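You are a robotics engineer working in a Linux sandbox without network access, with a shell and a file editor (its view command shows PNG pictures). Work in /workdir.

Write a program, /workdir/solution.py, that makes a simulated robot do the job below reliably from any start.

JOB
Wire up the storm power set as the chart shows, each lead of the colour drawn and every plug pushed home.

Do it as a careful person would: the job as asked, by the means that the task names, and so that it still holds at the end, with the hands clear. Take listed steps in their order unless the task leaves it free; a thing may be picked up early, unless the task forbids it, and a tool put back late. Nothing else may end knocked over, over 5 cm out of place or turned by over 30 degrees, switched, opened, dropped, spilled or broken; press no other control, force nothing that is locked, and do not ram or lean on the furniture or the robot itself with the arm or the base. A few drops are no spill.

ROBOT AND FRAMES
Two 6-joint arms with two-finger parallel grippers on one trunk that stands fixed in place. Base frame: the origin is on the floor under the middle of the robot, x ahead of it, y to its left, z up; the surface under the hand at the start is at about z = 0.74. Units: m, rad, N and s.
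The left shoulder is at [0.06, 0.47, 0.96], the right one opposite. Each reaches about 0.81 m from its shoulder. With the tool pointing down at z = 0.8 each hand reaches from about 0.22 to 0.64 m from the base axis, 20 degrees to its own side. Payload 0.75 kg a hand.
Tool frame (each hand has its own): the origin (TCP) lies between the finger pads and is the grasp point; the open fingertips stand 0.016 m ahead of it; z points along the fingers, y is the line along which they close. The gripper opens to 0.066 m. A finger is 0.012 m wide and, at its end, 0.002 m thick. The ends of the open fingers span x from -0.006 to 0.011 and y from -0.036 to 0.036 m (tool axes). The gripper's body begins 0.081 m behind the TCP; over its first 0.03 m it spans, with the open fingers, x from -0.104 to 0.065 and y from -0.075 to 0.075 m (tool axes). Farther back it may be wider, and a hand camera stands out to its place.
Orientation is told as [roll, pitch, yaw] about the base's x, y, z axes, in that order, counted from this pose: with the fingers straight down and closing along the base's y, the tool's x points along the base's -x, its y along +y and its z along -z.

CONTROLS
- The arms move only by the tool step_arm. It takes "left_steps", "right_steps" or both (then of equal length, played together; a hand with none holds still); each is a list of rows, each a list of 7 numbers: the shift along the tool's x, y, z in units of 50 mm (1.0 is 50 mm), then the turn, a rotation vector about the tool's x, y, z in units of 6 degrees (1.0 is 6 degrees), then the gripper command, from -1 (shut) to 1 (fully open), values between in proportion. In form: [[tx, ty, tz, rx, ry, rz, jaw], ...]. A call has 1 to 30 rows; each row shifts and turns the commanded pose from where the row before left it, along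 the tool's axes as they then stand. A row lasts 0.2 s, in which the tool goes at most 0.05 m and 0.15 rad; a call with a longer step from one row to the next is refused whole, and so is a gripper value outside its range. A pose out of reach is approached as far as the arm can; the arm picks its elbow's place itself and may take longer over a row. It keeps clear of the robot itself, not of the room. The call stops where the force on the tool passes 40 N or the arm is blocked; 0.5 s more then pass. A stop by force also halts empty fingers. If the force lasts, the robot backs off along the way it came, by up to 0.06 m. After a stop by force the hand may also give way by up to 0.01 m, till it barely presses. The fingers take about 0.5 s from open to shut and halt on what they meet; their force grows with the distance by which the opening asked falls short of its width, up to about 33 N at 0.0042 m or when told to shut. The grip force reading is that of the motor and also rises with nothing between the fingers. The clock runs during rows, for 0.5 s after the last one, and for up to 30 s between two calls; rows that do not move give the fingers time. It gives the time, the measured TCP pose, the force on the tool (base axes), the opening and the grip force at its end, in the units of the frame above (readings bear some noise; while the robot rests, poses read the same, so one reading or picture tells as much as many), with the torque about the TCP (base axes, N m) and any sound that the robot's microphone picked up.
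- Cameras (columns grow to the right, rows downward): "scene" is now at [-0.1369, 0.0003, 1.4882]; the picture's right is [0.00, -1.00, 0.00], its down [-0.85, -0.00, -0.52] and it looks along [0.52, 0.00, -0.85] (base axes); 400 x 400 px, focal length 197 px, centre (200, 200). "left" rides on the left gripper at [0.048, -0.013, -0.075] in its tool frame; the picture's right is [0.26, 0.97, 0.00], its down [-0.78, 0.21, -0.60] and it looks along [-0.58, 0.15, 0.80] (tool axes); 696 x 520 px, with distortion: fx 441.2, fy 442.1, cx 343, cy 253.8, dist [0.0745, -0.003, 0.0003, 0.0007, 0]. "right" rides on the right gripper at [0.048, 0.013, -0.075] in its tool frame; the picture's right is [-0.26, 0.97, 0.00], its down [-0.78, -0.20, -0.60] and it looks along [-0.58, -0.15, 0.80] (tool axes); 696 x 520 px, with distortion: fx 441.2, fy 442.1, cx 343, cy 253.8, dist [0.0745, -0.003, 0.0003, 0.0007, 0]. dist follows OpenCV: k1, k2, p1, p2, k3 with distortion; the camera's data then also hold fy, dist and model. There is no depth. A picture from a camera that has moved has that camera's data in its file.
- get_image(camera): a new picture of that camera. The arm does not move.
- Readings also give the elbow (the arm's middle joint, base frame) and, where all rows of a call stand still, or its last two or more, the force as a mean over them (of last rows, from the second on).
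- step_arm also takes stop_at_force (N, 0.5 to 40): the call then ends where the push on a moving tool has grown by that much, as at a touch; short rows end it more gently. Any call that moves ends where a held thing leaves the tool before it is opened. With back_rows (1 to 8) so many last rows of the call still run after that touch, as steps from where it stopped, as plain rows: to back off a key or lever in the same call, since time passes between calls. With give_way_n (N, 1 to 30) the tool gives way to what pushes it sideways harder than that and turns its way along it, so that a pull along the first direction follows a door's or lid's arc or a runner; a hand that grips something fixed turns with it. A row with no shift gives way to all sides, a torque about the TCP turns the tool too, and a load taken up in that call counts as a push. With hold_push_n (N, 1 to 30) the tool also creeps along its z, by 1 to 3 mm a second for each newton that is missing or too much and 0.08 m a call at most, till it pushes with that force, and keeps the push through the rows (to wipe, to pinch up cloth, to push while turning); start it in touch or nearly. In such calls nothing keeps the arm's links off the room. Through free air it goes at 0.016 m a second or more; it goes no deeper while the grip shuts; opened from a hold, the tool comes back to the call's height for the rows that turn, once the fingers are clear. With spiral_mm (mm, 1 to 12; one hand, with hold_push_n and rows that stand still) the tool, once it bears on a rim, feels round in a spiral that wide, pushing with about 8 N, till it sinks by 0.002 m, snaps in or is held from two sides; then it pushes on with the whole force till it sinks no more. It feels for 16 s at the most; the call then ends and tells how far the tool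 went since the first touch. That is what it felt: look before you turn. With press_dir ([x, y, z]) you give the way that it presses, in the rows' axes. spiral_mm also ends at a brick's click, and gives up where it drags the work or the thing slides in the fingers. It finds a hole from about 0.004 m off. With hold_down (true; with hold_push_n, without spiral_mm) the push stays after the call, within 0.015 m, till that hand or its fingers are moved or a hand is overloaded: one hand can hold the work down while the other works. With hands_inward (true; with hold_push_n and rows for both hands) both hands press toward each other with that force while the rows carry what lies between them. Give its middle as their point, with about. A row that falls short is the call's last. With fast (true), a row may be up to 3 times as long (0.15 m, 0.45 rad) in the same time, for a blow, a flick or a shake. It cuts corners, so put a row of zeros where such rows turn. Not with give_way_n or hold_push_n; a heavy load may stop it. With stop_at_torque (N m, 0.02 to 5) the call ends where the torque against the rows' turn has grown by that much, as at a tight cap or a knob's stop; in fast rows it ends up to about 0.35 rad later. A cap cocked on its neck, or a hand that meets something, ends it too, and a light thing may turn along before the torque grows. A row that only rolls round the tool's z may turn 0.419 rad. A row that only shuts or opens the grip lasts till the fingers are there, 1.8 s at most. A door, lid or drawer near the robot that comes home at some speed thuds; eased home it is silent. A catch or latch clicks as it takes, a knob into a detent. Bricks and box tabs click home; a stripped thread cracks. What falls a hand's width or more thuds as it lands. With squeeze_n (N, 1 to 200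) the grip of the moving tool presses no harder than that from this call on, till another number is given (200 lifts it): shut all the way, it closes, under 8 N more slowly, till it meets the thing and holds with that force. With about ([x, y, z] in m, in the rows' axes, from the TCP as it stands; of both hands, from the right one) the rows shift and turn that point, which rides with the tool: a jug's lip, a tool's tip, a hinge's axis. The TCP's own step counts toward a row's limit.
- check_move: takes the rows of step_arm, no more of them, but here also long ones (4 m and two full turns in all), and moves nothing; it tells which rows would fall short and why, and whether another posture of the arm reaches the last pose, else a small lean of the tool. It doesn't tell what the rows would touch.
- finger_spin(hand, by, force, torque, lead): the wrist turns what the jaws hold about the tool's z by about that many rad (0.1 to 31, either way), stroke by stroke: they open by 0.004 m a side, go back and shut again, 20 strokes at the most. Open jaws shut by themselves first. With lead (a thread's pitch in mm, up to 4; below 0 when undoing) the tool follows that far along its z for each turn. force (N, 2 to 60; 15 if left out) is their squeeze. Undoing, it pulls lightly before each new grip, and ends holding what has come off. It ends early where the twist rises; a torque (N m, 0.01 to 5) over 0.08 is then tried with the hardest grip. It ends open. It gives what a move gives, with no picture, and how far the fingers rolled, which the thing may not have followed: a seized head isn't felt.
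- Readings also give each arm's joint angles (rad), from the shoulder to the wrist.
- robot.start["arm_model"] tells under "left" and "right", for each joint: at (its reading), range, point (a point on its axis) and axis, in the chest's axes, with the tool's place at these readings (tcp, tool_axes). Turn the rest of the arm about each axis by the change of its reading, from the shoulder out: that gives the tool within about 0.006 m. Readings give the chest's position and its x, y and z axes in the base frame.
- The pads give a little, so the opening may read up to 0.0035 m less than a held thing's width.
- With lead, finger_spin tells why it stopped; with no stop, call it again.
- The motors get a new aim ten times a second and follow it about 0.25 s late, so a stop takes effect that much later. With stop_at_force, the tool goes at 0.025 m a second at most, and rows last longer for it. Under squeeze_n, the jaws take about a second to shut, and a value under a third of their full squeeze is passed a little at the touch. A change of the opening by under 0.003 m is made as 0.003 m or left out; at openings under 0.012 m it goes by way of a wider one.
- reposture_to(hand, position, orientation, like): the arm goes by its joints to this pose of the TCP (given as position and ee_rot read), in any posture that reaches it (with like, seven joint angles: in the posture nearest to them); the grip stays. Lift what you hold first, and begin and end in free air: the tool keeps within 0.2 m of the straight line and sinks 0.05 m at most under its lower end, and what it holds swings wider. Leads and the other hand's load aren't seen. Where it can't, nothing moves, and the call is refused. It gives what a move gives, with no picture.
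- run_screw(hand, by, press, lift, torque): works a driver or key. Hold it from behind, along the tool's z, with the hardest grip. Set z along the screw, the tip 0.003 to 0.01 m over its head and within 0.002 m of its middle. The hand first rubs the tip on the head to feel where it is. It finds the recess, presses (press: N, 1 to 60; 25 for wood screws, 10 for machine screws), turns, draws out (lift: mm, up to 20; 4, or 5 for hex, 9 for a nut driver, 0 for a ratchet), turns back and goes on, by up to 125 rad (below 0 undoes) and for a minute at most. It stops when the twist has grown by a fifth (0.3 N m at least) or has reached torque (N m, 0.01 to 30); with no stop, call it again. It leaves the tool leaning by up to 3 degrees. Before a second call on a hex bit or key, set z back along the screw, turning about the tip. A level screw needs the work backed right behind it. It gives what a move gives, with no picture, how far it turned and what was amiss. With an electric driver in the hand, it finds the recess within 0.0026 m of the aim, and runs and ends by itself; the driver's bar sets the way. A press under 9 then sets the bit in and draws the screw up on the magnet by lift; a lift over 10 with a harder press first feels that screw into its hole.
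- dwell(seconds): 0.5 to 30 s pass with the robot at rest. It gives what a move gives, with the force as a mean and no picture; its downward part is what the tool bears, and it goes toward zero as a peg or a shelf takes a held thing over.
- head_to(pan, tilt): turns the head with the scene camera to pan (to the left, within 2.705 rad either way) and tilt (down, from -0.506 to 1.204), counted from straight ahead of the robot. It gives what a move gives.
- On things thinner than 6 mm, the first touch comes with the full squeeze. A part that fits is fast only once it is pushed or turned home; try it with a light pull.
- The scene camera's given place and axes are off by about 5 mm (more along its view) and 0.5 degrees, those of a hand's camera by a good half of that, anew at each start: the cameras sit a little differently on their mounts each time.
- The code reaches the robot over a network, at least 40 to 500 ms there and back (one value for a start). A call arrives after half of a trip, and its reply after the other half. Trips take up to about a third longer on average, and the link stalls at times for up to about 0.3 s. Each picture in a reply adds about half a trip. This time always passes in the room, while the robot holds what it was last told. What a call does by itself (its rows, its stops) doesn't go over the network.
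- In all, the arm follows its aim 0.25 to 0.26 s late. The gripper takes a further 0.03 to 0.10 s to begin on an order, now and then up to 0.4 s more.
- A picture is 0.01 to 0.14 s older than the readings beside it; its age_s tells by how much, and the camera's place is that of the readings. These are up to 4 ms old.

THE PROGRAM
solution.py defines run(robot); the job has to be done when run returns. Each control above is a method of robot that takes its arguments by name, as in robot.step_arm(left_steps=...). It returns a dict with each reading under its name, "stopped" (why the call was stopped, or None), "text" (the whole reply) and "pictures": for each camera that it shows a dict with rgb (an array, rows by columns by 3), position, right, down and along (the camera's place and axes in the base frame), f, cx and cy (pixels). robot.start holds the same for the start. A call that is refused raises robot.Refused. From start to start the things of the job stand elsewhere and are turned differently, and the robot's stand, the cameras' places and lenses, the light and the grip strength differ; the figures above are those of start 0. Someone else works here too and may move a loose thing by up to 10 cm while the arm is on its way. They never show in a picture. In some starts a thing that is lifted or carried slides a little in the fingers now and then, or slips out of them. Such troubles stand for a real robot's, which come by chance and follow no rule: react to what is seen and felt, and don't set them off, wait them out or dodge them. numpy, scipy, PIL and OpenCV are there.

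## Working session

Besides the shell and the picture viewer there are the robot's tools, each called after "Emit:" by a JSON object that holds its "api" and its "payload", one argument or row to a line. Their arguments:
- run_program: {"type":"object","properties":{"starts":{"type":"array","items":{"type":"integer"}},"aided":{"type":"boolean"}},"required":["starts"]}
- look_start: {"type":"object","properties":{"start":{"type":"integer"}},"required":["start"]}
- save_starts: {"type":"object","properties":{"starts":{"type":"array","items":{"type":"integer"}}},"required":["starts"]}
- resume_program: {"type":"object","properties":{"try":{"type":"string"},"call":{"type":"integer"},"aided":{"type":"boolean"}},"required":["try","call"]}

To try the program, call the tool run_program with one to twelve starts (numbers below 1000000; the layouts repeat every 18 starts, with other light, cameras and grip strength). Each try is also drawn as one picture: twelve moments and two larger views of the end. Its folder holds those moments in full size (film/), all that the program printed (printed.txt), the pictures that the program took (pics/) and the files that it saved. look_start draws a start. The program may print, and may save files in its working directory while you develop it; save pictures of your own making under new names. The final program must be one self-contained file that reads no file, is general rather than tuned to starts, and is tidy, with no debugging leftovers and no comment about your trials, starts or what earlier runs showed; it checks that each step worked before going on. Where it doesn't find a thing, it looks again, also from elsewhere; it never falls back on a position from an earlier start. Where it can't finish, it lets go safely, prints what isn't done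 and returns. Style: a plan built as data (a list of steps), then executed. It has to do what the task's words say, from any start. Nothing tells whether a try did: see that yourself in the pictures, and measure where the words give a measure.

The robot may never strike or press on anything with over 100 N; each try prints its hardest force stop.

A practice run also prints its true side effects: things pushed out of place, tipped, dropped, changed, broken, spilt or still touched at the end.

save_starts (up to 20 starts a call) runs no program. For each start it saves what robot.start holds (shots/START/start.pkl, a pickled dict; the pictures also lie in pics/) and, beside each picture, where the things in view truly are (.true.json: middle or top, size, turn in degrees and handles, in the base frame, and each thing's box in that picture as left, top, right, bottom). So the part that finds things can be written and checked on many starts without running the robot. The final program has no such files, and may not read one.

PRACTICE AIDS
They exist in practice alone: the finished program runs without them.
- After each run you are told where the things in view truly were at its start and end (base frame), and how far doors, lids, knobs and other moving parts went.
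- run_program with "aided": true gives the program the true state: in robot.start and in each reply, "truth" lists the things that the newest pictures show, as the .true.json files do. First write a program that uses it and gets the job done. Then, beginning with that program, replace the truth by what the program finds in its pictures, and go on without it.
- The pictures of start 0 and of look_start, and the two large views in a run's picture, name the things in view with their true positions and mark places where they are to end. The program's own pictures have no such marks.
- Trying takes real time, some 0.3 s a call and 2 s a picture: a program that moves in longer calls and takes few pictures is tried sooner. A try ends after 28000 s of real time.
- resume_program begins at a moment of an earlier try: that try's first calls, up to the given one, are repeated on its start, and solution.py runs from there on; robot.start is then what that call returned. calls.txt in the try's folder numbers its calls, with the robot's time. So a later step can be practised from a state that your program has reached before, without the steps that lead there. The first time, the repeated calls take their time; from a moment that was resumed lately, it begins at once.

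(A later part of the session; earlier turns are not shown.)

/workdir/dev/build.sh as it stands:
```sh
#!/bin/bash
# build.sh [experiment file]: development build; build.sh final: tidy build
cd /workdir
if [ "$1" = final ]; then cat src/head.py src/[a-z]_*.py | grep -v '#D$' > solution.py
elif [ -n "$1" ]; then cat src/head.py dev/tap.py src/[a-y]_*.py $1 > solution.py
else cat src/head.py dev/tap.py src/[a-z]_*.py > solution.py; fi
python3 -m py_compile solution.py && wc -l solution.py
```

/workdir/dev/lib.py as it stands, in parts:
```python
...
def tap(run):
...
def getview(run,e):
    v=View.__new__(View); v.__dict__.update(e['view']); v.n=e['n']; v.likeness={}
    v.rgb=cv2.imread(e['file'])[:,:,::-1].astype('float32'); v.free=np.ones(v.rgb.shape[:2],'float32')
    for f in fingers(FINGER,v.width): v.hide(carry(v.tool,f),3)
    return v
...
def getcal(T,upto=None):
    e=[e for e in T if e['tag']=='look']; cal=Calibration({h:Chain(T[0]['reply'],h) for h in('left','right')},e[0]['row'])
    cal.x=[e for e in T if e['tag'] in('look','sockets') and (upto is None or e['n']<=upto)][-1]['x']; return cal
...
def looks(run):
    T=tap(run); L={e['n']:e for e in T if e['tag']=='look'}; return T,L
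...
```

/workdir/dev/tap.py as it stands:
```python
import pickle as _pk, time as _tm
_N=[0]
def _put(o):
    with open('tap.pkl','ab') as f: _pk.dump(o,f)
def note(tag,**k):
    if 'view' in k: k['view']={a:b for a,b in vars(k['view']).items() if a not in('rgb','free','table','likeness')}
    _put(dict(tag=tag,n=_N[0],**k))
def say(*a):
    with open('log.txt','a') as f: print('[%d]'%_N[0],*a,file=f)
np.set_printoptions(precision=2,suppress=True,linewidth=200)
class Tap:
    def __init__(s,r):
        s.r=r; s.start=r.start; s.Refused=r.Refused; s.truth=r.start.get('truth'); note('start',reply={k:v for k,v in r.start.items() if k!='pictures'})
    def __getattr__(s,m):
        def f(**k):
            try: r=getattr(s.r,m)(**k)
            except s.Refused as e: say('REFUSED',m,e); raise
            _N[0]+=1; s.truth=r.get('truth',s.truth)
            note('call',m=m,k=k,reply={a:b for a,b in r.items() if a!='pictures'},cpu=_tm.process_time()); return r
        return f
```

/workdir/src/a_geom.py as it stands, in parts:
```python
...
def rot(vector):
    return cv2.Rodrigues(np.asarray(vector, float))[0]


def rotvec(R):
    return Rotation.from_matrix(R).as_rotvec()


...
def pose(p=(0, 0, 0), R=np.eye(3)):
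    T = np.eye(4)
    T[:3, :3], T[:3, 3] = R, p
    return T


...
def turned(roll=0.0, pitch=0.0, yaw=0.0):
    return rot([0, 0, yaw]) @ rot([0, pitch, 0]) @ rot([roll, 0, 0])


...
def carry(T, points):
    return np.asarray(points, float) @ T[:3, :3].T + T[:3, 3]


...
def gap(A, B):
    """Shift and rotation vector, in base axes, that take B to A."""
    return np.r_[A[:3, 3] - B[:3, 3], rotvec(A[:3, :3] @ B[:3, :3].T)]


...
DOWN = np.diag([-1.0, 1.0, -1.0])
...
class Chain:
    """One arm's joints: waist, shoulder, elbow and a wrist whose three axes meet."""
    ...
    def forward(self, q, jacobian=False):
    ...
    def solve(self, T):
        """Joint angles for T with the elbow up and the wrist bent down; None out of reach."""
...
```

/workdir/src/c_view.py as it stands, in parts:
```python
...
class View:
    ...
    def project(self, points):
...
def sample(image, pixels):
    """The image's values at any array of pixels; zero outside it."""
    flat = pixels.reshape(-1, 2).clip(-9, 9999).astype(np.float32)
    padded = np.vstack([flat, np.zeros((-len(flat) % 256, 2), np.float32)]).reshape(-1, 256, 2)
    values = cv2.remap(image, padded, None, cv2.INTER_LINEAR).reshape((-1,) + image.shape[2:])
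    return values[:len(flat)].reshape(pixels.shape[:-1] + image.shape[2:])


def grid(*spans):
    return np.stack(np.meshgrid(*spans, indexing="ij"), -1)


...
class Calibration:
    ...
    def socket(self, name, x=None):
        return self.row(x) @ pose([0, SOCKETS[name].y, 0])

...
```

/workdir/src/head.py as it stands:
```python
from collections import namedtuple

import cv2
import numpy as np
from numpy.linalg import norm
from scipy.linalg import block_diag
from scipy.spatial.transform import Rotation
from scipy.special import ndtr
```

View /workdir/v/a.png

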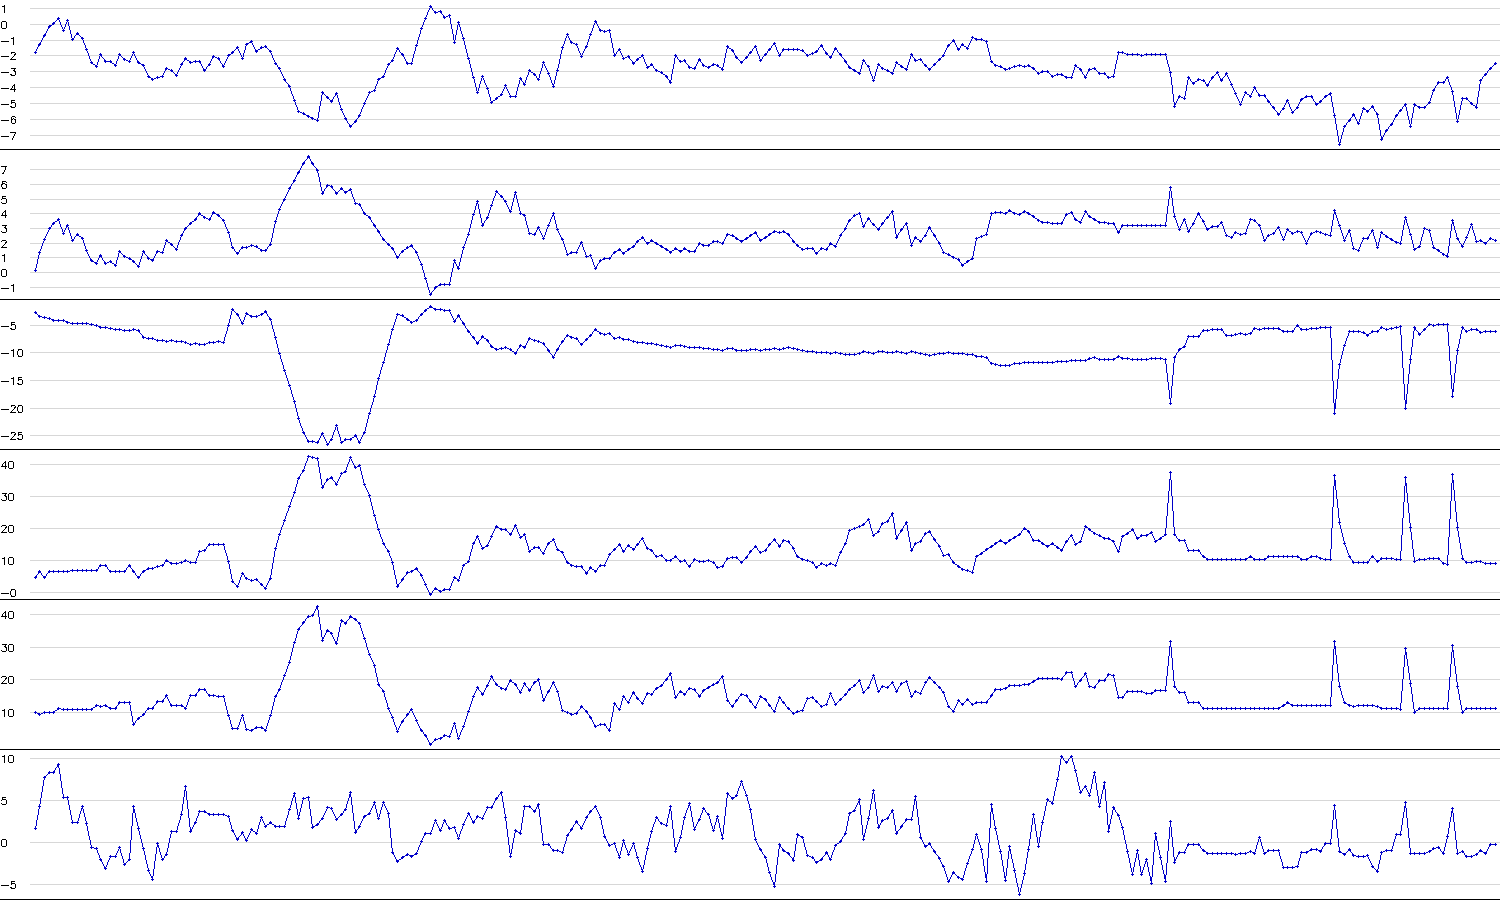

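```bash
cd /workdir/dev; cat > t22.py <<'E'
from lib import *
T=tap(sys.argv[1]);E=[e for e in T if e['tag']=='id']; ch=Chain(T[0]['reply'],'left')
A=np.array([e['aim'] for e in E]);Q=np.array([e['q'] for e in E]);R=np.array([e['raw'] for e in E])
print(np.std(R-Q,0)*1e3, np.std([gap(ch.forward(a),ch.forward(b)) for a,b in zip(R,Q)],0)*1e3)
C={e['n']:e for e in T if e['tag']=='call'}
for e in E[24:34]+E[250:262]:
    r=C[e['n']]['reply']; print(e['what'],r['left_position'],r['left_ee_rot'],r['left_joint angles'],((e['aim']-e['raw'])*1e3).round(),r['left_contact_force'])
print(C[30]['reply']['text'])
E
python3 t22.py 012_start8
```

```text
[0.6  0.71 0.9  0.98 1.04 1.18] [0.23 0.32 0.37 1.   0.83 1.03]
j0 [0.4394, 0.134, 0.8226] [0.008, -0.339, 0.002] [0.824, 0.572, 0.0, 1.595, -0.363, 0.778, 1.059] [ -3. -10.  -6.  -3.   5.   4.] [-1.3, 0.3, 0.6]
j0 [0.4399, 0.1346, 0.8226] [0.008, -0.339, 0.003] [0.822, 0.572, 0.0, 1.595, -0.361, 0.778, 1.059] [ -3. -10.  -6.  -5.   5.   4.] [-0.7, 1.3, 0.6]
j0 [0.4407, 0.136, 0.8223] [0.009, -0.337, 0.009] [0.819, 0.572, 0.0, 1.595, -0.361, 0.78, 1.059] [ -2. -10.  -6.  -5.   3.   4.] [-0.2, -0.7, -0.6]
j0 [0.4414, 0.1367, 0.8222] [0.009, -0.337, 0.009] [0.817, 0.572, 0.0, 1.595, -0.361, 0.78, 1.059] [ -2. -10.  -6.  -5.   3.   4.] [0.6, -0.3, 0.9]
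j0 [0.4426, 0.1383, 0.8221] [0.011, -0.335, 0.011] [0.812, 0.574, 0.0, 1.595, -0.36, 0.78, 1.056] [  1. -12.  -6.  -6.   3.   7.] [0.2, -0.3, 0.4]
j0 [0.4431, 0.1388, 0.8222] [0.01, -0.338, 0.016] [0.812, 0.574, 0.0, 1.597, -0.365, 0.78, 1.065] [ -1. -12.  -8.  -1.   3.  -2.] [1.0, -2.2, 1.1]
j0 [0.4435, 0.1392, 0.8221] [0.01, -0.338, 0.018] [0.812, 0.574, 0.0, 1.597, -0.367, 0.78, 1.066] [ -3. -12.  -8.   1.   3.  -3.] [0.7, -1.6, 0.3]
j0 [0.4435, 0.1394, 0.822] [0.01, -0.338, 0.018] [0.812, 0.574, 0.0, 1.597, -0.367, 0.78, 1.066] [ -1. -12.  -8.   1.   3.  -3.] [-0.6, 0.0, 0.3]
j0 [0.4432, 0.1391, 0.8219] [0.011, -0.339, 0.019] [0.812, 0.574, 0.0, 1.597, -0.367, 0.78, 1.07] [  1. -12.  -8.   1.   3.  -7.] [-0.8, 1.0, 0.4]
j0 [0.4423, 0.1387, 0.8216] [0.01, -0.335, 0.012] [0.812, 0.574, 0.0, 1.597, -0.361, 0.78, 1.059] [  3. -12.  -8.  -5.   3.   4.] [-1.9, 2.5, 0.2]
x1 [0.4296, 0.1332, 0.8242] [0.011, -0.339, -0.005] [0.841, 0.553, 0.0, 1.625, -0.37, 0.773, 1.079] [ -1.  -4. -11.  -2.   3.   2.] [-4.5, 5.8, 0.8]
x1 [0.4309, 0.1332, 0.8242] [0.011, -0.339, -0.005] [0.838, 0.555, 0.0, 1.621, -0.368, 0.775, 1.073] [  1.  -4. -11.  -3.   2.   5.] [-5.0, 5.2, 0.0]
x1 [0.4314, 0.1334, 0.8243] [0.011, -0.339, -0.005] [0.836, 0.557, 0.0, 1.62, -0.368, 0.775, 1.072] [  1.  -4. -13.  -2.   3.   3.] [-5.2, 5.7, 1.1]
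x1 [0.4329, 0.1325, 0.8231] [0.011, -0.339, -0.005] [0.836, 0.562, 0.0, 1.613, -0.368, 0.777, 1.07] [ -1.  -7. -10.  -1.   2.   3.] [-5.5, 5.3, 0.9]
x1 [0.4332, 0.1324, 0.8232] [0.011, -0.339, -0.005] [0.836, 0.562, 0.0, 1.611, -0.367, 0.777, 1.07] [ -2.  -6. -11.  -2.   3.   0.] [-4.8, 5.6, 0.4]
x1 [0.4336, 0.1327, 0.8233] [0.011, -0.339, -0.005] [0.834, 0.564, 0.0, 1.611, -0.367, 0.777, 1.068] [ -2.  -6. -15.  -1.   4.  -0.] [-5.8, 5.5, 0.2]
x1 [0.4339, 0.1326, 0.8235] [0.011, -0.339, -0.005] [0.834, 0.564, 0.0, 1.609, -0.367, 0.777, 1.068] [ -3.  -4. -16.   0.   5.  -3.] [-4.5, 5.0, 1.4]
x1 [0.4357, 0.1326, 0.8233] [0.011, -0.339, -0.005] [0.831, 0.567, 0.0, 1.604, -0.365, 0.778, 1.065] [ -2.  -5. -15.  -1.   5.  -2.] [-5.4, 4.9, 1.7]
x1 [0.4364, 0.1336, 0.8236] [0.012, -0.339, -0.005] [0.829, 0.567, 0.0, 1.602, -0.363, 0.78, 1.061] [ -2.  -3. -16.  -2.   4.  -1.] [-4.7, 3.8, 1.2]
x1 [0.438, 0.1335, 0.8244] [0.011, -0.339, -0.005] [0.826, 0.567, 0.0, 1.599, -0.363, 0.782, 1.056] [ -0.  -1. -17.  -1.   3.   1.] [-4.9, 5.2, 0.3]
x1 [0.4385, 0.1332, 0.8243] [0.011, -0.339, -0.003] [0.826, 0.571, 0.0, 1.593, -0.361, 0.784, 1.056] [ -2.  -3. -14.  -2.   2.  -1.] [-5.4, 5.3, 0.7]
x1 [0.4395, 0.1322, 0.8244] [0.011, -0.339, -0.005] [0.826, 0.574, 0.0, 1.587, -0.361, 0.787, 1.054] [ -3.  -4. -12.  -1.   0.  -2.] [-5.2, 5.4, 0.3]
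clock: 26.2
left_position: [0.4414, 0.1367, 0.8222]
left_ee_rot: [0.009, -0.337, 0.009]
left_contact_force: [0.6, -0.3, 0.9]
left_wrist_torque: [-0.08, -0.08, -0.04]
left_grip_width: 0.0661
left_finger_force: 0.0
left_joint angles: [0.817, 0.572, 0.0, 1.595, -0.361, 0.78, 1.059]
left_elbow: [0.2061, 0.315, 1.18]
right_position: [0.2687, -0.5301, 0.9851]
right_ee_rot: [0.003, 0.025, -0.201]
right_contact_force: [2.0, -0.1, 0.2]
right_wrist_torque: [-0.05, 0.0, -0.03]
right_grip_width: 0.0661
right_finger_force: 0.0
right_joint angles: [-0.281, -0.422, 0.0, 2.241, 0.002, 1.349, -0.082]
right_elbow: [-0.0059, -0.451, 1.2581]
left joints allow a turn about the tool's z of: [4.014, -1.92]
chest position: [0.0001, 0.0001, 0.9601]
chest axes: [[1.0, 0.0, 0.0], [0.0, 1.0, 0.0], [0.0, 0.0, 1.0]]
head pan, tilt: [-0.087, 0.909]
```

```bash
cd /workdir/dev; cat > t24.py <<'E'
from lib import *
T=tap('012_start8');E=[e for e in T if e['tag']=='id']; ch=Chain(T[0]['reply'],'left'); W=[e['what'] for e in E]
A=[ch.forward(e['aim']) for e in E];Q=np.array([e['q'] for e in E])
def rnd(x,s): return np.round(x/s)*s if s else x
def score(ps,f):
    D=[]
    for T_,e in zip(A,E):
        R=f(T_[:3,:3]); D.append(ch.solve(pose(rnd(T_[:3,3],ps),R))-e['q'])
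    D=np.array(D)*1e3; i=np.array([k for k in range(1,len(W)) if W[k]==W[k-1] and W[k][0]=='j']); i2=np.array([k for k in range(1,len(W)) if W[k]==W[k-1]=='x1'])[4:]
    return np.std(D[i]-D[i-1],0),np.std(D[i2]-D[i2-1],0)
eul=lambda s:(lambda R:turned(*rnd(Rotation.from_matrix(R@DOWN).as_euler('xyz'),s))@DOWN)
rv=lambda s:(lambda R:rot(rnd(rotvec(R@DOWN),s))@DOWN)
qt=lambda s:(lambda R:Rotation.from_quat(rnd(Rotation.from_matrix(R).as_quat(),s)).as_matrix())
for ps in (0,0.001,0.002):
    for n,f in (('none',eul(0)),('eul.01',eul(.01)),('eul.005',eul(.005)),('eul.5deg',eul(np.radians(.5))),('rv.01',rv(.01)),('q.005',qt(.005)),('q.01',qt(.01))):
        print(ps,n,*score(ps,f))
E
python3 t24.py
```

```text
0 none [0.73 1.83 1.69 2.69 2.34 3.06] [1.03 1.79 2.34 0.84 0.91 1.76]
0 eul.01 [1.85 2.38 3.56 6.58 5.46 7.39] [1.03 1.79 2.34 0.84 0.91 1.76]
0 eul.005 [1.23 2.   2.58 4.18 3.43 5.27] [1.03 1.79 2.34 0.84 0.91 1.76]
0 eul.5deg [1.75 2.37 3.58 6.05 5.38 7.14] [1.03 1.79 2.34 0.84 0.91 1.76]
0 rv.01 [1.63 2.61 4.37 5.76 6.68 7.3 ] [1.03 1.79 2.34 0.84 0.91 1.76]
0 q.005 [1.69 2.6  4.36 6.48 6.52 7.28] [1.03 1.79 2.34 0.84 0.91 1.76]
0 q.01 [ 2.5   2.89  5.2   9.42  8.17 10.29] [1.03 1.79 2.34 0.84 0.91 1.76]
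0.001 none [1.15 2.16 2.6  2.73 2.63 3.26] [1.03 1.79 2.33 0.84 0.9  1.76]
0.001 eul.01 [2.26 2.84 4.6  6.75 5.87 7.78] [1.03 1.79 2.33 0.84 0.89 1.76]
0.001 eul.005 [1.34 2.28 3.16 4.13 3.58 5.22] [1.03 1.79 2.33 0.84 0.89 1.76]
0.001 eul.5deg [1.78 2.49 3.91 6.11 5.38 7.12] [1.03 1.79 2.33 0.84 0.89 1.76]
0.001 rv.01 [2.09 3.01 5.33 5.92 7.14 7.68] [1.03 1.79 2.33 0.84 0.89 1.76]
0.001 q.005 [2.09 2.95 5.12 6.5  6.89 7.52] [1.03 1.79 2.33 0.84 0.89 1.76]
0.001 q.01 [ 2.5   3.    5.43  9.39  8.27 10.14] [1.03 1.79 2.33 0.84 0.89 1.76]
0.002 none [2.09 2.94 3.97 2.88 3.15 3.97] [1.8  1.99 3.54 1.18 1.47 2.82]
0.002 eul.01 [1.97 2.83 4.31 6.2  5.89 6.68] [1.8  1.99 3.54 1.18 1.47 2.83]
0.002 eul.005 [2.61 3.1  4.51 4.5  4.05 6.36] [1.8  1.99 3.54 1.18 1.47 2.83]
0.002 eul.5deg [2.59 3.42 5.32 6.27 5.97 7.62] [1.8  1.99 3.54 1.17 1.47 2.82]
0.002 rv.01 [1.97 2.93 4.7  5.41 6.9  6.53] [1.8  1.99 3.54 1.18 1.47 2.83]
0.002 q.005 [2.63 3.04 5.08 6.64 6.76 7.76] [1.8  1.99 3.53 1.18 1.46 2.83]
0.002 q.01 [ 3.73  3.68  6.39  9.68  8.62 11.3 ] [1.79 2.   3.55 1.16 1.49 2.8 ]
```

```bash
cd /workdir && for s in 1 12; do echo START $s; cut -c1-110 runs/011_start$s/log.txt | grep -E "=====|push|FAIL|Trouble|width|down" | awk '{printf "%s | ", $0; if (NR%2==0) print ""}' | sed 's/  */ /g'; done; grep -l -i click runs/011*/tap.pkl
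```

```text
START 1
[25] ===== LAMP left (0.27, 0, 0.0) | [30] down [ 0.08 -0.54 2.1 1.93 0.53 4.53] [-6.2 8.8 5. ] | 
[31] width 14.8 | [41] push 2 [1.91 0.07 0.66] [-6.1 8.4 1.05] [] | 
[42] push 6 [ 2.9 -1.82 -0.26] [-9.34 9.08 1.53] [] | [44] push 10 [ 2.87 -3.91 -2.17] [-12.64 8.64 2.73] [] | 
[45] push 14 [ 2.94 -6.22 -3.19] [-15.14 9.52 3.04] [] | [46] push 18 [ 3.07 -7.89 -4.55] [-19.45 11.78 3.55] [] | 
[47] push 22 [ 3.1 -10.98 -5.4 ] [-23.76 15.8 4.93] [] | [48] push 26 [ 3.62 -13.25 -6.57] [-26.51 15.5 4.88] [] | 
[54] ===== FAN right (0.35, 0, 0.0) | [59] down [-0.64 -1.02 0.83 -3.5 -1.24 6.75] [-3.8 -6.9 4.9] | 
[60] width 11.700000000000001 | [70] push 2 [ 1.37 -0.37 -1.11] [-5.68 -7.67 0.67] [] | 
[71] push 6 [ 3.56 0.68 -1.36] [-6.91 -8.24 1.28] [] | [73] push 10 [ 3.63 1.4 -3.23] [-12.19 -10.77 2.65] [] | 
[74] push 14 [ 3.77 4.65 -5.01] [-14.05 -9.58 2.78] [] | [75] push 18 [ 3.86 6.17 -6.05] [-16.48 -10.98 2.63] [] | 
[76] push 22 [ 3.99 8.05 -7.48] [-20.94 -12.58 3.22] [] | [77] push 26 [ 4.2 10.5 -8.74] [-21.44 -11.53 3.41] [] | 
[78] push 30 [ 4.08 13.98 -10.82] [-24.68 -13.82 2.94] [] | [79] push 34 [ 4.4 17.02 -12.99] [-27.97 -15.25 3.15] [] | 
[85] ===== SUN- left (0.35, 0, 0.0) | [90] down [ 0.74 1.51 2.84 6.13 -5.75 -2.21] [-8.1 8.8 11.5] | 
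[91] FAIL 726, in grip | raise Trouble(f"the {self.name} arm stopped: {self.reply['stopped'] or 'out of reach'}") | 
<run_path>.Trouble: the left arm stopped: stopped in row 1 (left hand): the force on the tool passed its limit | [95] ===== BAT+ right (0.35, 0, 0.0) | 
[99] down [-0.18 -0.31 0.24 1.96 -7.37 8.22] [-3.6 -3.3 3.4] | [100] width 12.1 | 
[110] push 2 [ 1.91 -0.87 0.57] [-5.07 -5.31 1.27] [] | [111] push 6 [ 3.46 0.67 -0.87] [-6.56 -6.16 0.88] [] | 
[113] push 10 [ 3.62 2.25 -2.66] [-10.65 -7.4 2.25] [] | [114] push 14 [ 3.78 3.37 -3.84] [-13.71 -7.42 2.29] [] | 
[115] push 18 [ 4.05 4.84 -5.09] [-17.69 -9.46 3.36] [] | [116] push 22 [ 3.95 6.63 -6.62] [-21.1 -10.35 4.42] [] | 
[117] push 26 [ 4.55 8.65 -8.07] [-23.02 -11.52 3.86] [] | [118] push 30 [ 4.55 10.72 -9.88] [-27.4 -12.5 5.03] [] | 
[124] ===== solar + left (0.35, 0, 0.0) | [129] down [ 3.06 -1.47 2.63 -2.96 -13.01 -12.41] [-8.3 9.8 15.1] | 
[130] width 11.700000000000001 | [144] push 2 [1.62 1.24 0.06] [-5.26 0.89 1.14] [] | 
[145] push 6 [ 4.34 0.87 -1.33] [-6.56 0.54 0.93] [] | [147] push 10 [ 7.36 -0.03 -1.87] [-7.85 0.71 2.44] [] | 
[148] push 14 [11.15 0.21 -1.55] [-8.79 0.67 2.49] [] | [149] push 18 [13.35 0.23 -1.87] [-15.47 0.21 7.11] [] | 
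[150] push 22 [14.93 0.11 -2.65] [-19.86 0.64 9.65] [] | [151] push 26 [19.64 0.2 -3.13] [-19.75 1.97 8.21] [] | 
[152] push 30 [20.1 0.4 -4.26] [-29.58 2.85 14.55] [] | START 12
[25] ===== LAMP right (0.35, 0, 0.0) | [29] down [ 1.06 -0.35 1.67 6.69 -5.37 -0.59] [0.3 2.5 4.9] | 
[30] width 14.9 | [44] push 2 [ 3.13 -0.16 0.35] [-7.66 -7.26 0.89] [] | 
[45] push 6 [ 3.99 0.11 -1.54] [-10.32 -8.66 1.49] [] | [47] push 10 [ 4.2 0.33 -1.74] [-18.04 -13.4 5.03] [] | 
[48] push 14 [ 4.82 0.88 -4.64] [-25.05 -17.73 7.03] [] | [54] ===== FAN right (0.35, 0, 0.0) | 
[58] down [ 1.24 2.05 0.95 3.65 -5.36 -0. ] [-3.7 -6.4 1.7] | [59] width 11.9 | 
[73] push 2 [ 1.77 2.14 -0.15] [-6.33 -5.47 1.21] [] | [74] push 6 [ 5.41 2.39 -0.34] [-6.72 -5.51 1.15] [] | 
[76] push 10 [ 5.58 3.43 -1.23] [-11.01 -6.79 2. ] [] | [77] push 14 [ 5.75 5.56 -4.05] [-15.79 -7.09 2.86] [] | 
[78] push 18 [ 5.81 6.82 -5.05] [-20.15 -9.04 3.85] [] | [79] push 22 [ 6.17 8.42 -7.09] [-23.97 -9.77 4.93] [] | 
[80] push 26 [ 6.26 10.18 -8.56] [-28.76 -11.37 5.5 ] [] | [86] ===== SUN- left (0.35, 0, 0.0) | 
[91] down [ 0.44 -2.74 2.36 1.37 -3.17 -6.08] [-2.6 4. 2.3] | [92] width 11.9 | 
[106] push 2 [ 3.2 -0.58 3.61] [-7.48 7.06 1.24] [] | [107] push 6 [ 4.66 -1.25 2.63] [-8.95 7.33 1.13] [] | 
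[109] push 10 [ 4.51 -3.74 1.44] [-12.03 8.77 1.49] [] | [110] push 14 [ 4.56 -4.77 0.63] [-15.49 9.82 2.43] [] | 
[111] push 18 [ 4.98 -7.79 -1.54] [-18.5 11.02 3.11] [] | [112] push 22 [ 5.01 -10.12 -2.93] [-21.28 11.84 3.38] [] | 
[113] push 26 [ 5.19 -13.11 -4.63] [-24.11 12.68 3.75] [] | [114] push 30 [ 4.98 -16.01 -6.15] [-24.62 12.19 3.51] [] | 
[115] push 34 [ 5.28 -18.81 -7.47] [-27.93 13.28 4.17] [] | [121] ===== BAT+ right (0.35, 0, 0.0) | 
[126] down [ 0.06 -1.89 2.49 -4.19 2.17 -3.46] [-9.7 -5.3 11.5] | [127] width 11.9 | 
[141] push 2 [3.28 0.58 1.61] [-6.54 -4.59 1.33] [] | [142] push 6 [ 6.62 -0.91 -0.21] [-8.29 -6.02 1.27] [] | 
[144] push 10 [ 8.63 -0.97 -0.62] [-12.04 -7.55 3.39] [] | [145] push 14 [13.1 -0.92 -0.4 ] [-12.26 -7.86 4.39] [] | 
[146] push 18 [13.64 -0.44 -0.65] [-18.79 -10.98 7.01] [] | [147] push 22 [14.5 0.06 -1.33] [-24.48 -13.76 9.79] [] | 
[148] FAIL (path), pace, rest) | raise Trouble(f"the {self.name} arm stopped: {self.reply['stopped'] or 'out of reach'}") | 
<run_path>.Trouble: the right arm stopped: stopped in row 3 (right hand): the force on the tool passed its lim | [152] ===== solar + left (0.35, 0, 0.0) | 
[156] down [-1.08 -0.34 1.82 -0.67 -1.94 0.61] [-5.8 8.5 11.1] | [157] width 11.9 | 
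[167] push 2 [2.83 0.54 0.78] [-5.01 1.62 0.96] [] | [168] push 6 [ 4.36 0.07 -1.5 ] [-7.46 2.45 0.64] [] | 
[170] push 10 [ 7.33 0.47 -2.66] [-7.85 1.89 -0.55] [] | [171] push 14 [10.5 0.36 -2.9 ] [-9.1 2.55 0.95] [] | 
[172] push 18 [13.86 0.46 -2.88] [-12.74 3.71 3.35] [] | [173] push 22 [15.1 0.33 -3.38] [-19.42 4.98 7.15] [] | 
[174] push 26 [19.51 0.33 -3.34] [-15.62 3.56 5.21] [] | [175] push 30 [19.85 0.26 -4.68] [-26.29 7.35 10.79] [] | 
[181] ===== battery - right (0.35, 0, 0.0) | [186] down [-0.25 -0.69 1.13 -8. -5.56 -7.62] [-5.9 -9.7 16.5] | 
[187] width 11.9 | [201] push 2 [-0.73 -3.08 -0.12] [-9.89 1.05 3.92] [] | 
[202] push 6 [-0.13 -2.15 -2.06] [-16.08 2.1 6.19] [] | [204] push 10 [ 0.73 -2.16 -5.29] [-18.55 2.06 5.09] [] | 
[205] push 14 [ 4.02 -1.57 -6. ] [-19.11 1.92 4.84] [] | [206] push 18 [ 5.67 -1.8 -9.08] [-22.57 2.14 4.47] [] | 
[207] push 22 [ 6.51 -1.81 -12.15] [-23.88 2.79 3.61] [] | [208] push 26 [ 8.47 -1.76 -14.93] [-27.71 2.67 2.13] [] | 
```

```bash
cd /workdir && sed -n '36,41p;66,71p' runs/011_start1/calls.txt; grep -E "^\[(3[5-9]|40|6[4-9])\]" runs/011_start1/log.txt | grep tip; cat > dev/e4.py <<'E'
def run(robot):
    r=robot.start; name='left' if r['left_grip_width']<0.02 else 'right'
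    R=turned(*r[name+'_ee_rot'])@DOWN; d=R.T@[1,0,0]; p0=np.array(r[name+'_position'])
    def show(r): print(round(r['clock'],1),(np.array(r[name+'_position'])-p0)*1e3,r[name+'_contact_force'],[l for l in r['text'].split('\n') if not l.startswith(('left_','right_','chest','head','clock','left j','right j'))])
    show(robot.step_arm(**{name+'_steps':[[*(d*0.004/0.05),0,0,0,-1]]}))
    show(robot.step_arm(**{name+'_steps':[[0,0,0,0,0,0,-1]]*5},hold_push_n=20,spiral_mm=4,press_dir=d.tolist()))
    robot.get_image(camera=name)
E
dev/build.sh dev/e4.py
```

```text
36 78.2 s get_image
37 79.7 s step_arm
38 80.0 s get_image
39 81.8 s step_arm
40 82.0 s get_image
41 83.8 s step_arm
66 127.5 s step_arm
67 127.8 s get_image
68 129.2 s step_arm
69 129.5 s get_image
70 131.1 s step_arm
71 132.5 s step_arm
[36]   tip [-25.75   0.23  -0.5 ] [-0.15  0.19  0.23]
[38]   tip [-18.42   0.77   4.42] [-0.45 -0.25  0.1 ]
[40]   tip [-5.27  0.3  -0.34] [ 0.13  0.   -0.08]
[65]   tip [-29.56  -0.81  -0.12] [-0.31  0.    0.09]
[67]   tip [-16.11  -0.03  -0.54] [ 0.41  0.15 -0.39]
[69]   tip [-3.65  0.31  0.69] [-0.03 -0.02  0.18]
1015 solution.py
```

Emit:
{"api": "resume_program", "payload": {
  "try": "011_start1",
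  "call": 41,
  "aided": true
}}

```text
start 1: the program ran to its end; ended at 103 s after 3 calls; force stops 0; side effects: st lead white b is still touched; picture: runs/013_start1/film.png
truly, at the start (base frame, m): red lead middle [0.257, 0.387, 0.742]; red plug middle [0.326, 0.264, 0.746], turned -161.0 degrees; red plug middle [0.28, 0.249, 0.746], turned -161.0 degrees; green lead middle [0.297, -0.097, 0.742]; green plug middle [0.336, 0.014, 0.746], turned -7.0 degrees; black lead middle [0.393, 0.376, 0.742]; black plug middle [0.419, 0.238, 0.746], turned -179.0 degrees; black plug middle [0.371, 0.237, 0.746], turned -179.0 degrees; red lead middle [0.398, -0.321, 0.742]; red plug middle [0.391, -0.182, 0.746], turned -7.0 degrees; red plug middle [0.438, -0.187, 0.746], turned -7.0 degrees; white lead middle [0.454, 0.128, 0.742]; white plug middle [0.444, 0.009, 0.746], turned 158.0 degrees; white plug middle [0.399, 0.027, 0.746], turned 158.0 degrees; black lead middle [0.239, -0.284, 0.742]; wiring chart middle [0.724, -0.111, 0.918], turned -75.0 degrees
truly, at the end (base frame, m): red lead middle [0.257, 0.387, 0.742]; green lead middle [0.297, -0.097, 0.742]; black lead middle [0.393, 0.376, 0.742]; red lead middle [0.398, -0.321, 0.742]; white lead middle [0.369, 0.066, 0.751]; white plug middle [0.44, 0.008, 0.746], turned -167.0 degrees; white plug middle [0.476, 0.022, 0.781], turned -95.0 degrees; black lead middle [0.239, -0.284, 0.742]; wiring chart middle [0.724, -0.111, 0.918], turned -75.0 degrees
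84.8 [ 0.9 -2.  -0.8] [-10.5, 9.2, 1.5] []
102.2 [ 7.8  0.7 -2.2] [-17.7, -0.1, -9.5] ['the left tool went since the first touch: [0.0059, 0.0037, -0.0001]']
```

Emit:
{"api": "resume_program", "payload": {
  "try": "011_start1",
  "call": 70,
  "aided": true
}}

```text
start 1: the program ran to its end; ended at 141 s after 3 calls; force stops 0; side effects: st lead green b is still touched; picture: runs/014_start1/film.png
truly, at the start (base frame, m): red lead middle [0.257, 0.387, 0.742]; red plug middle [0.326, 0.264, 0.746], turned -161.0 degrees; red plug middle [0.28, 0.249, 0.746], turned -161.0 degrees; green lead middle [0.297, -0.097, 0.742]; green plug middle [0.336, 0.014, 0.746], turned -7.0 degrees; black lead middle [0.393, 0.376, 0.742]; black plug middle [0.419, 0.238, 0.746], turned -179.0 degrees; black plug middle [0.371, 0.237, 0.746], turned -179.0 degrees; red lead middle [0.398, -0.321, 0.742]; red plug middle [0.391, -0.182, 0.746], turned -7.0 degrees; red plug middle [0.438, -0.187, 0.746], turned -7.0 degrees; white lead middle [0.454, 0.128, 0.742]; white plug middle [0.444, 0.009, 0.746], turned 158.0 degrees; white plug middle [0.399, 0.027, 0.746], turned 158.0 degrees; black lead middle [0.239, -0.284, 0.742]; wiring chart middle [0.724, -0.111, 0.918], turned -75.0 degrees
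truly, at the end (base frame, m): red lead middle [0.257, 0.387, 0.742]; green lead middle [0.342, -0.07, 0.752]; green plug middle [0.481, -0.02, 0.78], turned -91.0 degrees; black lead middle [0.393, 0.376, 0.742]; red lead middle [0.398, -0.321, 0.742]; white lead middle [0.365, 0.066, 0.746]; white plug middle [0.44, 0.008, 0.746], turned -166.0 degrees; white plug middle [0.468, 0.008, 0.75], turned -111.0 degrees; black lead middle [0.267, -0.269, 0.742]; wiring chart middle [0.724, -0.111, 0.918], turned -75.0 degrees
132.1 [2.1 0.8 0. ] [-7.5, -8.6, 0.8] []
140.1 [12.8  0.   0.1] [4.5, 6.4, 5.5] ['the right tool went since the first touch: [0.0103, -0.0022, 0.0006]', 'heard: snap', 'stopped in row 5 (right hand): it sank and bears again, or is held from two sides; the commanded pose is now the measured one']
```

Emit:
{"api": "resume_program", "payload": {
  "try": "011_start1",
  "call": 110,
  "aided": true
}}

```text
start 1: the program ran to its end; ended at 210 s after 3 calls; force stops 1, the hardest at 40 N; side effects: st lead red2 a is still touched; picture: runs/015_start1/film.png
truly, at the start (base frame, m): red lead middle [0.257, 0.387, 0.742]; red plug middle [0.326, 0.264, 0.746], turned -161.0 degrees; red plug middle [0.28, 0.249, 0.746], turned -161.0 degrees; green lead middle [0.297, -0.097, 0.742]; green plug middle [0.336, 0.014, 0.746], turned -7.0 degrees; black lead middle [0.393, 0.376, 0.742]; black plug middle [0.419, 0.238, 0.746], turned -179.0 degrees; black plug middle [0.371, 0.237, 0.746], turned -179.0 degrees; red lead middle [0.398, -0.321, 0.742]; red plug middle [0.391, -0.182, 0.746], turned -7.0 degrees; red plug middle [0.438, -0.187, 0.746], turned -7.0 degrees; white lead middle [0.454, 0.128, 0.742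]; white plug middle [0.444, 0.009, 0.746], turned 158.0 degrees; white plug middle [0.399, 0.027, 0.746], turned 158.0 degrees; black lead middle [0.239, -0.284, 0.742]; wiring chart middle [0.724, -0.111, 0.918], turned -75.0 degrees
truly, at the end (base frame, m): red lead middle [0.257, 0.387, 0.742]; green lead middle [0.343, -0.073, 0.743]; green plug middle [0.473, -0.003, 0.759], turned -61.0 degrees; black lead middle [0.393, 0.376, 0.742]; red lead middle [0.343, -0.136, 0.751]; red plug middle [0.484, -0.06, 0.78], turned -91.0 degrees; red plug middle [0.468, -0.19, 0.746], turned -76.0 degrees; white lead middle [0.365, 0.067, 0.745]; white plug middle [0.469, 0.012, 0.75], turned -109.0 degrees; black lead middle [0.265, -0.27, 0.742]; wiring chart middle [0.724, -0.111, 0.918], turned -75.0 degrees
200.7 [ 1.7  1.2 -1.3] [-5.9, -7.0, 0.8] ['stops so far: 1, the hardest at 40 N']
209.0 [19.5  0.7 -1.6] [-1.1, 1.0, 5.4] ['the right tool went since the first touch: [0.0176, -0.0021, 0.0001]', 'heard: snap', 'stops so far: 1, the hardest at 40 N', 'stopped in row 5 (right hand): it sank and bears again, or is held from two sides; the commanded pose is now the measured one']
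```

```bash
cd /workdir/dev; cat > t25.py <<'E'
from lib import *
for r in ('011_start1','011_start8','011_start12'):
    for e in tap(r):
        if e['tag']=='call' and 'heard' in e['reply'].get('text',''): print(r,e['n'],e['reply'].get('heard'))
ims=[cv2.resize(cv2.imread(sorted(glob.glob(f'/workdir/runs/{r}/pics/*_{h}.png'))[-1])[::-1,::-1,::-1][150:420,200:500],None,fx=1.5,fy=1.5) for r,h in(('013_start1','left'),('014_start1','right'),('015_start1','right'))]
show(ims,3,gamma=.7)
E
rm -f ../v/a.png; python3 t25.py
```

```text
011_start1 151 snap
011_start8 150 snap
011_start12 174 snap
```

View /workdir/v/a.png

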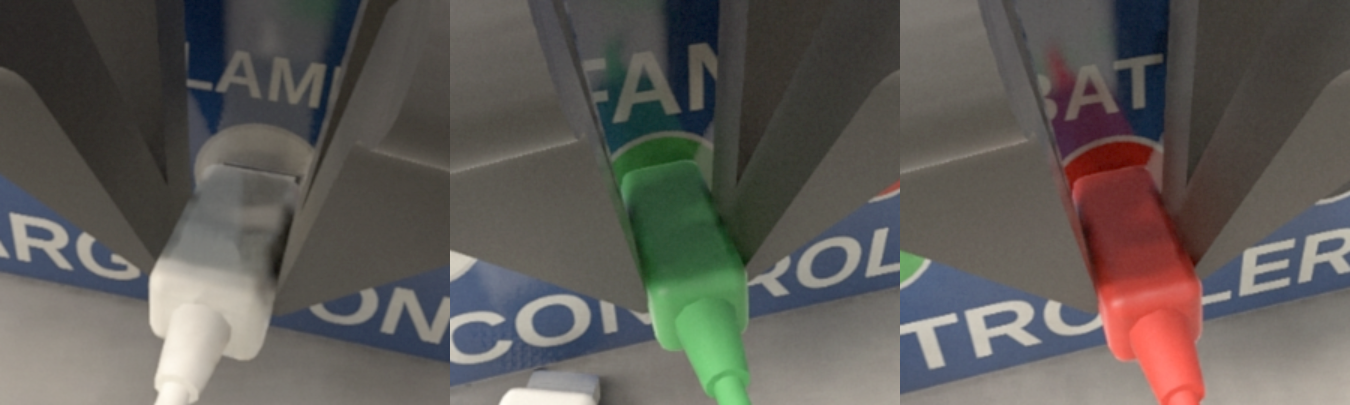

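```bash
cd /workdir
sed -i 's/hold_push_n=20,spiral_mm=4/hold_push_n=28,spiral_mm=3/' dev/e4.py && sed -i "s/^    robot.get_image(camera=name)/    show(robot.step_arm(**{name+'_steps':[[0,0,0,0,0,0,-1]]*5},hold_push_n=28,spiral_mm=3,press_dir=d.tolist())); robot.get_image(camera=name)/" dev/e4.py && dev/build.sh dev/e4.py
```

```text
1015 solution.py
```

Emit:
{"api": "resume_program", "payload": {
  "try": "011_start1",
  "call": 41,
  "aided": true
}}

```text
start 1: the program ran to its end; ended at 106 s after 4 calls; force stops 2, the hardest at 40 N; side effects: st lead white b is still touched; picture: runs/016_start1/film.png
truly, at the start (base frame, m): red lead middle [0.257, 0.387, 0.742]; red plug middle [0.326, 0.264, 0.746], turned -161.0 degrees; red plug middle [0.28, 0.249, 0.746], turned -161.0 degrees; green lead middle [0.297, -0.097, 0.742]; green plug middle [0.336, 0.014, 0.746], turned -7.0 degrees; black lead middle [0.393, 0.376, 0.742]; black plug middle [0.419, 0.238, 0.746], turned -179.0 degrees; black plug middle [0.371, 0.237, 0.746], turned -179.0 degrees; red lead middle [0.398, -0.321, 0.742]; red plug middle [0.391, -0.182, 0.746], turned -7.0 degrees; red plug middle [0.438, -0.187, 0.746], turned -7.0 degrees; white lead middle [0.454, 0.128, 0.742]; white plug middle [0.444, 0.009, 0.746], turned 158.0 degrees; white plug middle [0.399, 0.027, 0.746], turned 158.0 degrees; black lead middle [0.239, -0.284, 0.742]; wiring chart middle [0.724, -0.111, 0.918], turned -75.0 degrees
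truly, at the end (base frame, m): red lead middle [0.257, 0.387, 0.742]; green lead middle [0.297, -0.097, 0.742]; black lead middle [0.393, 0.376, 0.742]; red lead middle [0.398, -0.321, 0.742]; white lead middle [0.371, 0.065, 0.751]; white plug middle [0.478, 0.021, 0.78], turned -94.0 degrees; black lead middle [0.239, -0.284, 0.742]; wiring chart middle [0.724, -0.111, 0.918], turned -75.0 degrees
84.8 [ 0.9 -2.  -0.8] [-10.5, 9.2, 1.5] []
93.3 [ 5.4  0.4 -3.4] [-1.5, 1.7, 6.3] ['the left tool went since the first touch: [0.0037, 0.0028, -0.0009]', 'stops so far: 1, the hardest at 40 N', 'stopped in row 5 (left hand): the force on the tool passed its limit at 40 N (the readings are from after the stop); the commanded pose is now the measured one']
105.3 [11.2  1.4 -3.4] [0.7, -1.8, 7.6] ['the left tool went since the first touch: [0.0058, 0.0007, 0.0]', 'stops so far: 2, the hardest at 40 N', 'stopped in row 5 (left hand): the force on the tool passed its limit at 40 N (the readings are from after the stop); the commanded pose is now the measured one']
```

Emit:
{"api": "resume_program", "payload": {
  "try": "011_start12",
  "call": 44,
  "aided": true
}}

```text
start 12: the program ran to its end; ended at 92 s after 4 calls; force stops 1, the hardest at 40 N; side effects: st lead white b is still touched; picture: runs/017_start12/film.png
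truly, at the start (base frame, m): red lead middle [0.288, 0.216, 0.742]; red plug middle [0.343, 0.087, 0.746], turned -167.0 degrees; green lead middle [0.365, -0.155, 0.742]; green plug middle [0.358, -0.038, 0.746], turned 15.0 degrees; black lead middle [0.367, 0.248, 0.742]; black plug middle [0.461, 0.144, 0.746], turned -147.0 degrees; black plug middle [0.421, 0.118, 0.746], turned -148.0 degrees; red lead middle [0.435, -0.474, 0.742]; red plug middle [0.409, -0.336, 0.746], turned 1.0 degrees; red plug middle [0.457, -0.335, 0.746], turned 1.0 degrees; white lead middle [0.436, -0.106, 0.742]; white plug middle [0.482, -0.214, 0.746], turned -169.0 degrees; white plug middle [0.435, -0.223, 0.746], turned -169.0 degrees; black lead middle [0.306, -0.394, 0.742]; black plug middle [0.291, -0.255, 0.746], turned -4.0 degrees; black plug middle [0.339, -0.258, 0.746], turned -4.0 degrees
truly, at the end (base frame, m): red lead middle [0.288, 0.216, 0.742]; red plug middle [0.343, 0.087, 0.746], turned -167.0 degrees; green lead middle [0.365, -0.155, 0.742]; green plug middle [0.358, -0.038, 0.746], turned 15.0 degrees; black lead middle [0.367, 0.248, 0.742]; black plug middle [0.461, 0.144, 0.746], turned -147.0 degrees; black plug middle [0.421, 0.118, 0.746], turned -148.0 degrees; red lead middle [0.435, -0.474, 0.742]; white lead middle [0.443, -0.082, 0.745]; white plug middle [0.526, -0.081, 0.775], turned -88.0 degrees; black lead middle [0.306, -0.394, 0.742]; wiring chart middle [0.768, -0.068, 0.918], turned -94.0 degrees
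81.6 [ 1.1 -0.2 -1.4] [-9.3, -7.0, 1.3] []
87.1 [ 7.  -1.2 -5.9] [-2.1, -1.2, 3.1] ['the right tool went since the first touch: [0.0064, -0.0011, -0.0041]', 'stopped in row 5 (right hand): it sank and bears again, or is held from two sides; the commanded pose is now the measured one']
91.2 [10.1 -1.1 -9.1] [6.7, 5.0, 4.6] ['the right tool went since the first touch: [0.0032, 0.0, -0.0037]', 'stops so far: 1, the hardest at 40 N', 'stopped in row 5 (right hand): the force on the tool passed its limit at 40 N (the readings are from after the stop); the commanded pose is now the measured one']
```

Emit:
{"api": "resume_program", "payload": {
  "try": "011_start8",
  "call": 40,
  "aided": true
}}

```text
start 8: the program ran to its end; ended at 103 s after 4 calls; force stops 0; side effects: st lead white b is still touched; picture: runs/018_start8/film.png
truly, at the start (base frame, m): red lead middle [0.363, 0.342, 0.742]; red plug middle [0.322, 0.208, 0.746], turned 153.0 degrees; red plug middle [0.279, 0.229, 0.746], turned 153.0 degrees; green lead middle [0.316, 0.024, 0.742]; green plug middle [0.329, 0.141, 0.746], turned 5.0 degrees; black lead middle [0.446, 0.295, 0.742]; black plug middle [0.433, 0.155, 0.746], turned 157.0 degrees; black plug middle [0.388, 0.173, 0.746], turned 157.0 degrees; red lead middle [0.336, -0.36, 0.743]; red plug middle [0.397, -0.231, 0.746], turned -32.0 degrees; red plug middle [0.433, -0.263, 0.746], turned -31.0 degrees; white lead middle [0.407, 0.031, 0.742]; white plug middle [0.438, -0.082, 0.746], turned -176.0 degrees; white plug middle [0.39, -0.085, 0.746], turned -177.0 degrees; black lead middle [0.289, -0.42, 0.743]; black plug middle [0.281, -0.283, 0.746], turned -6.0 degrees
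truly, at the end (base frame, m): red lead middle [0.363, 0.342, 0.742]; red plug middle [0.322, 0.208, 0.746], turned 153.0 degrees; red plug middle [0.279, 0.229, 0.746], turned 153.0 degrees; green lead middle [0.316, 0.024, 0.742]; green plug middle [0.329, 0.141, 0.746], turned 5.0 degrees; black lead middle [0.446, 0.295, 0.742]; black plug middle [0.433, 0.155, 0.746], turned 157.0 degrees; black plug middle [0.388, 0.173, 0.746], turned 157.0 degrees; red lead middle [0.336, -0.36, 0.743]; white lead middle [0.392, 0.021, 0.754]; white plug middle [0.437, -0.082, 0.746], turned -174.0 degrees; white plug middle [0.472, -0.025, 0.783], turned -88.0 degrees; black lead middle [0.289, -0.42, 0.743]; wiring chart middle [0.735, -0.083, 0.918], turned -97.0 degrees
68.6 [3.  0.3 0. ] [-5.6, -7.0, 1.9] []
86.2 [ 6.   4.9 -2.1] [-11.4, 4.7, 3.0] ['the right tool went since the first touch: [0.0018, 0.0013, 0.0005]']
103.0 [ 7.1  3.1 -0.1] [-20.5, -7.6, -2.9] ['the right tool went since the first touch: [0.0013, -0.0017, 0.0019]']
```

```bash
cd /workdir/dev; cat > t25.py <<'E'
from lib import *
ims=[cv2.resize(cv2.imread(sorted(glob.glob(f'/workdir/runs/{r}/pics/*_{h}.png'))[-1])[::-1,::-1,::-1][150:420,200:500],None,fx=1.5,fy=1.5) for r,h in(('016_start1','left'),('017_start12','right'),('018_start8','right'))]
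for run,n in (('011_start8',55),('011_start1',54),('011_start12',54)):
    T,L=looks(run); cal=getcal(T); n=min(L,key=lambda m:abs(m-n)); v=getview(run,L[n]); S=cal.socket('LAMP')
    yz=grid(np.linspace(.0135,-.0135,405),np.linspace(.015,-.015,450))[...,::-1]
    ims.append(sample(v.rgb,v.project(carry(S,np.concatenate([0*yz[...,:1],yz],-1)))))
show(ims,3,gamma=.6)
E
rm -f ../v/a.png; python3 t25.py
```

```text
(no output)
```

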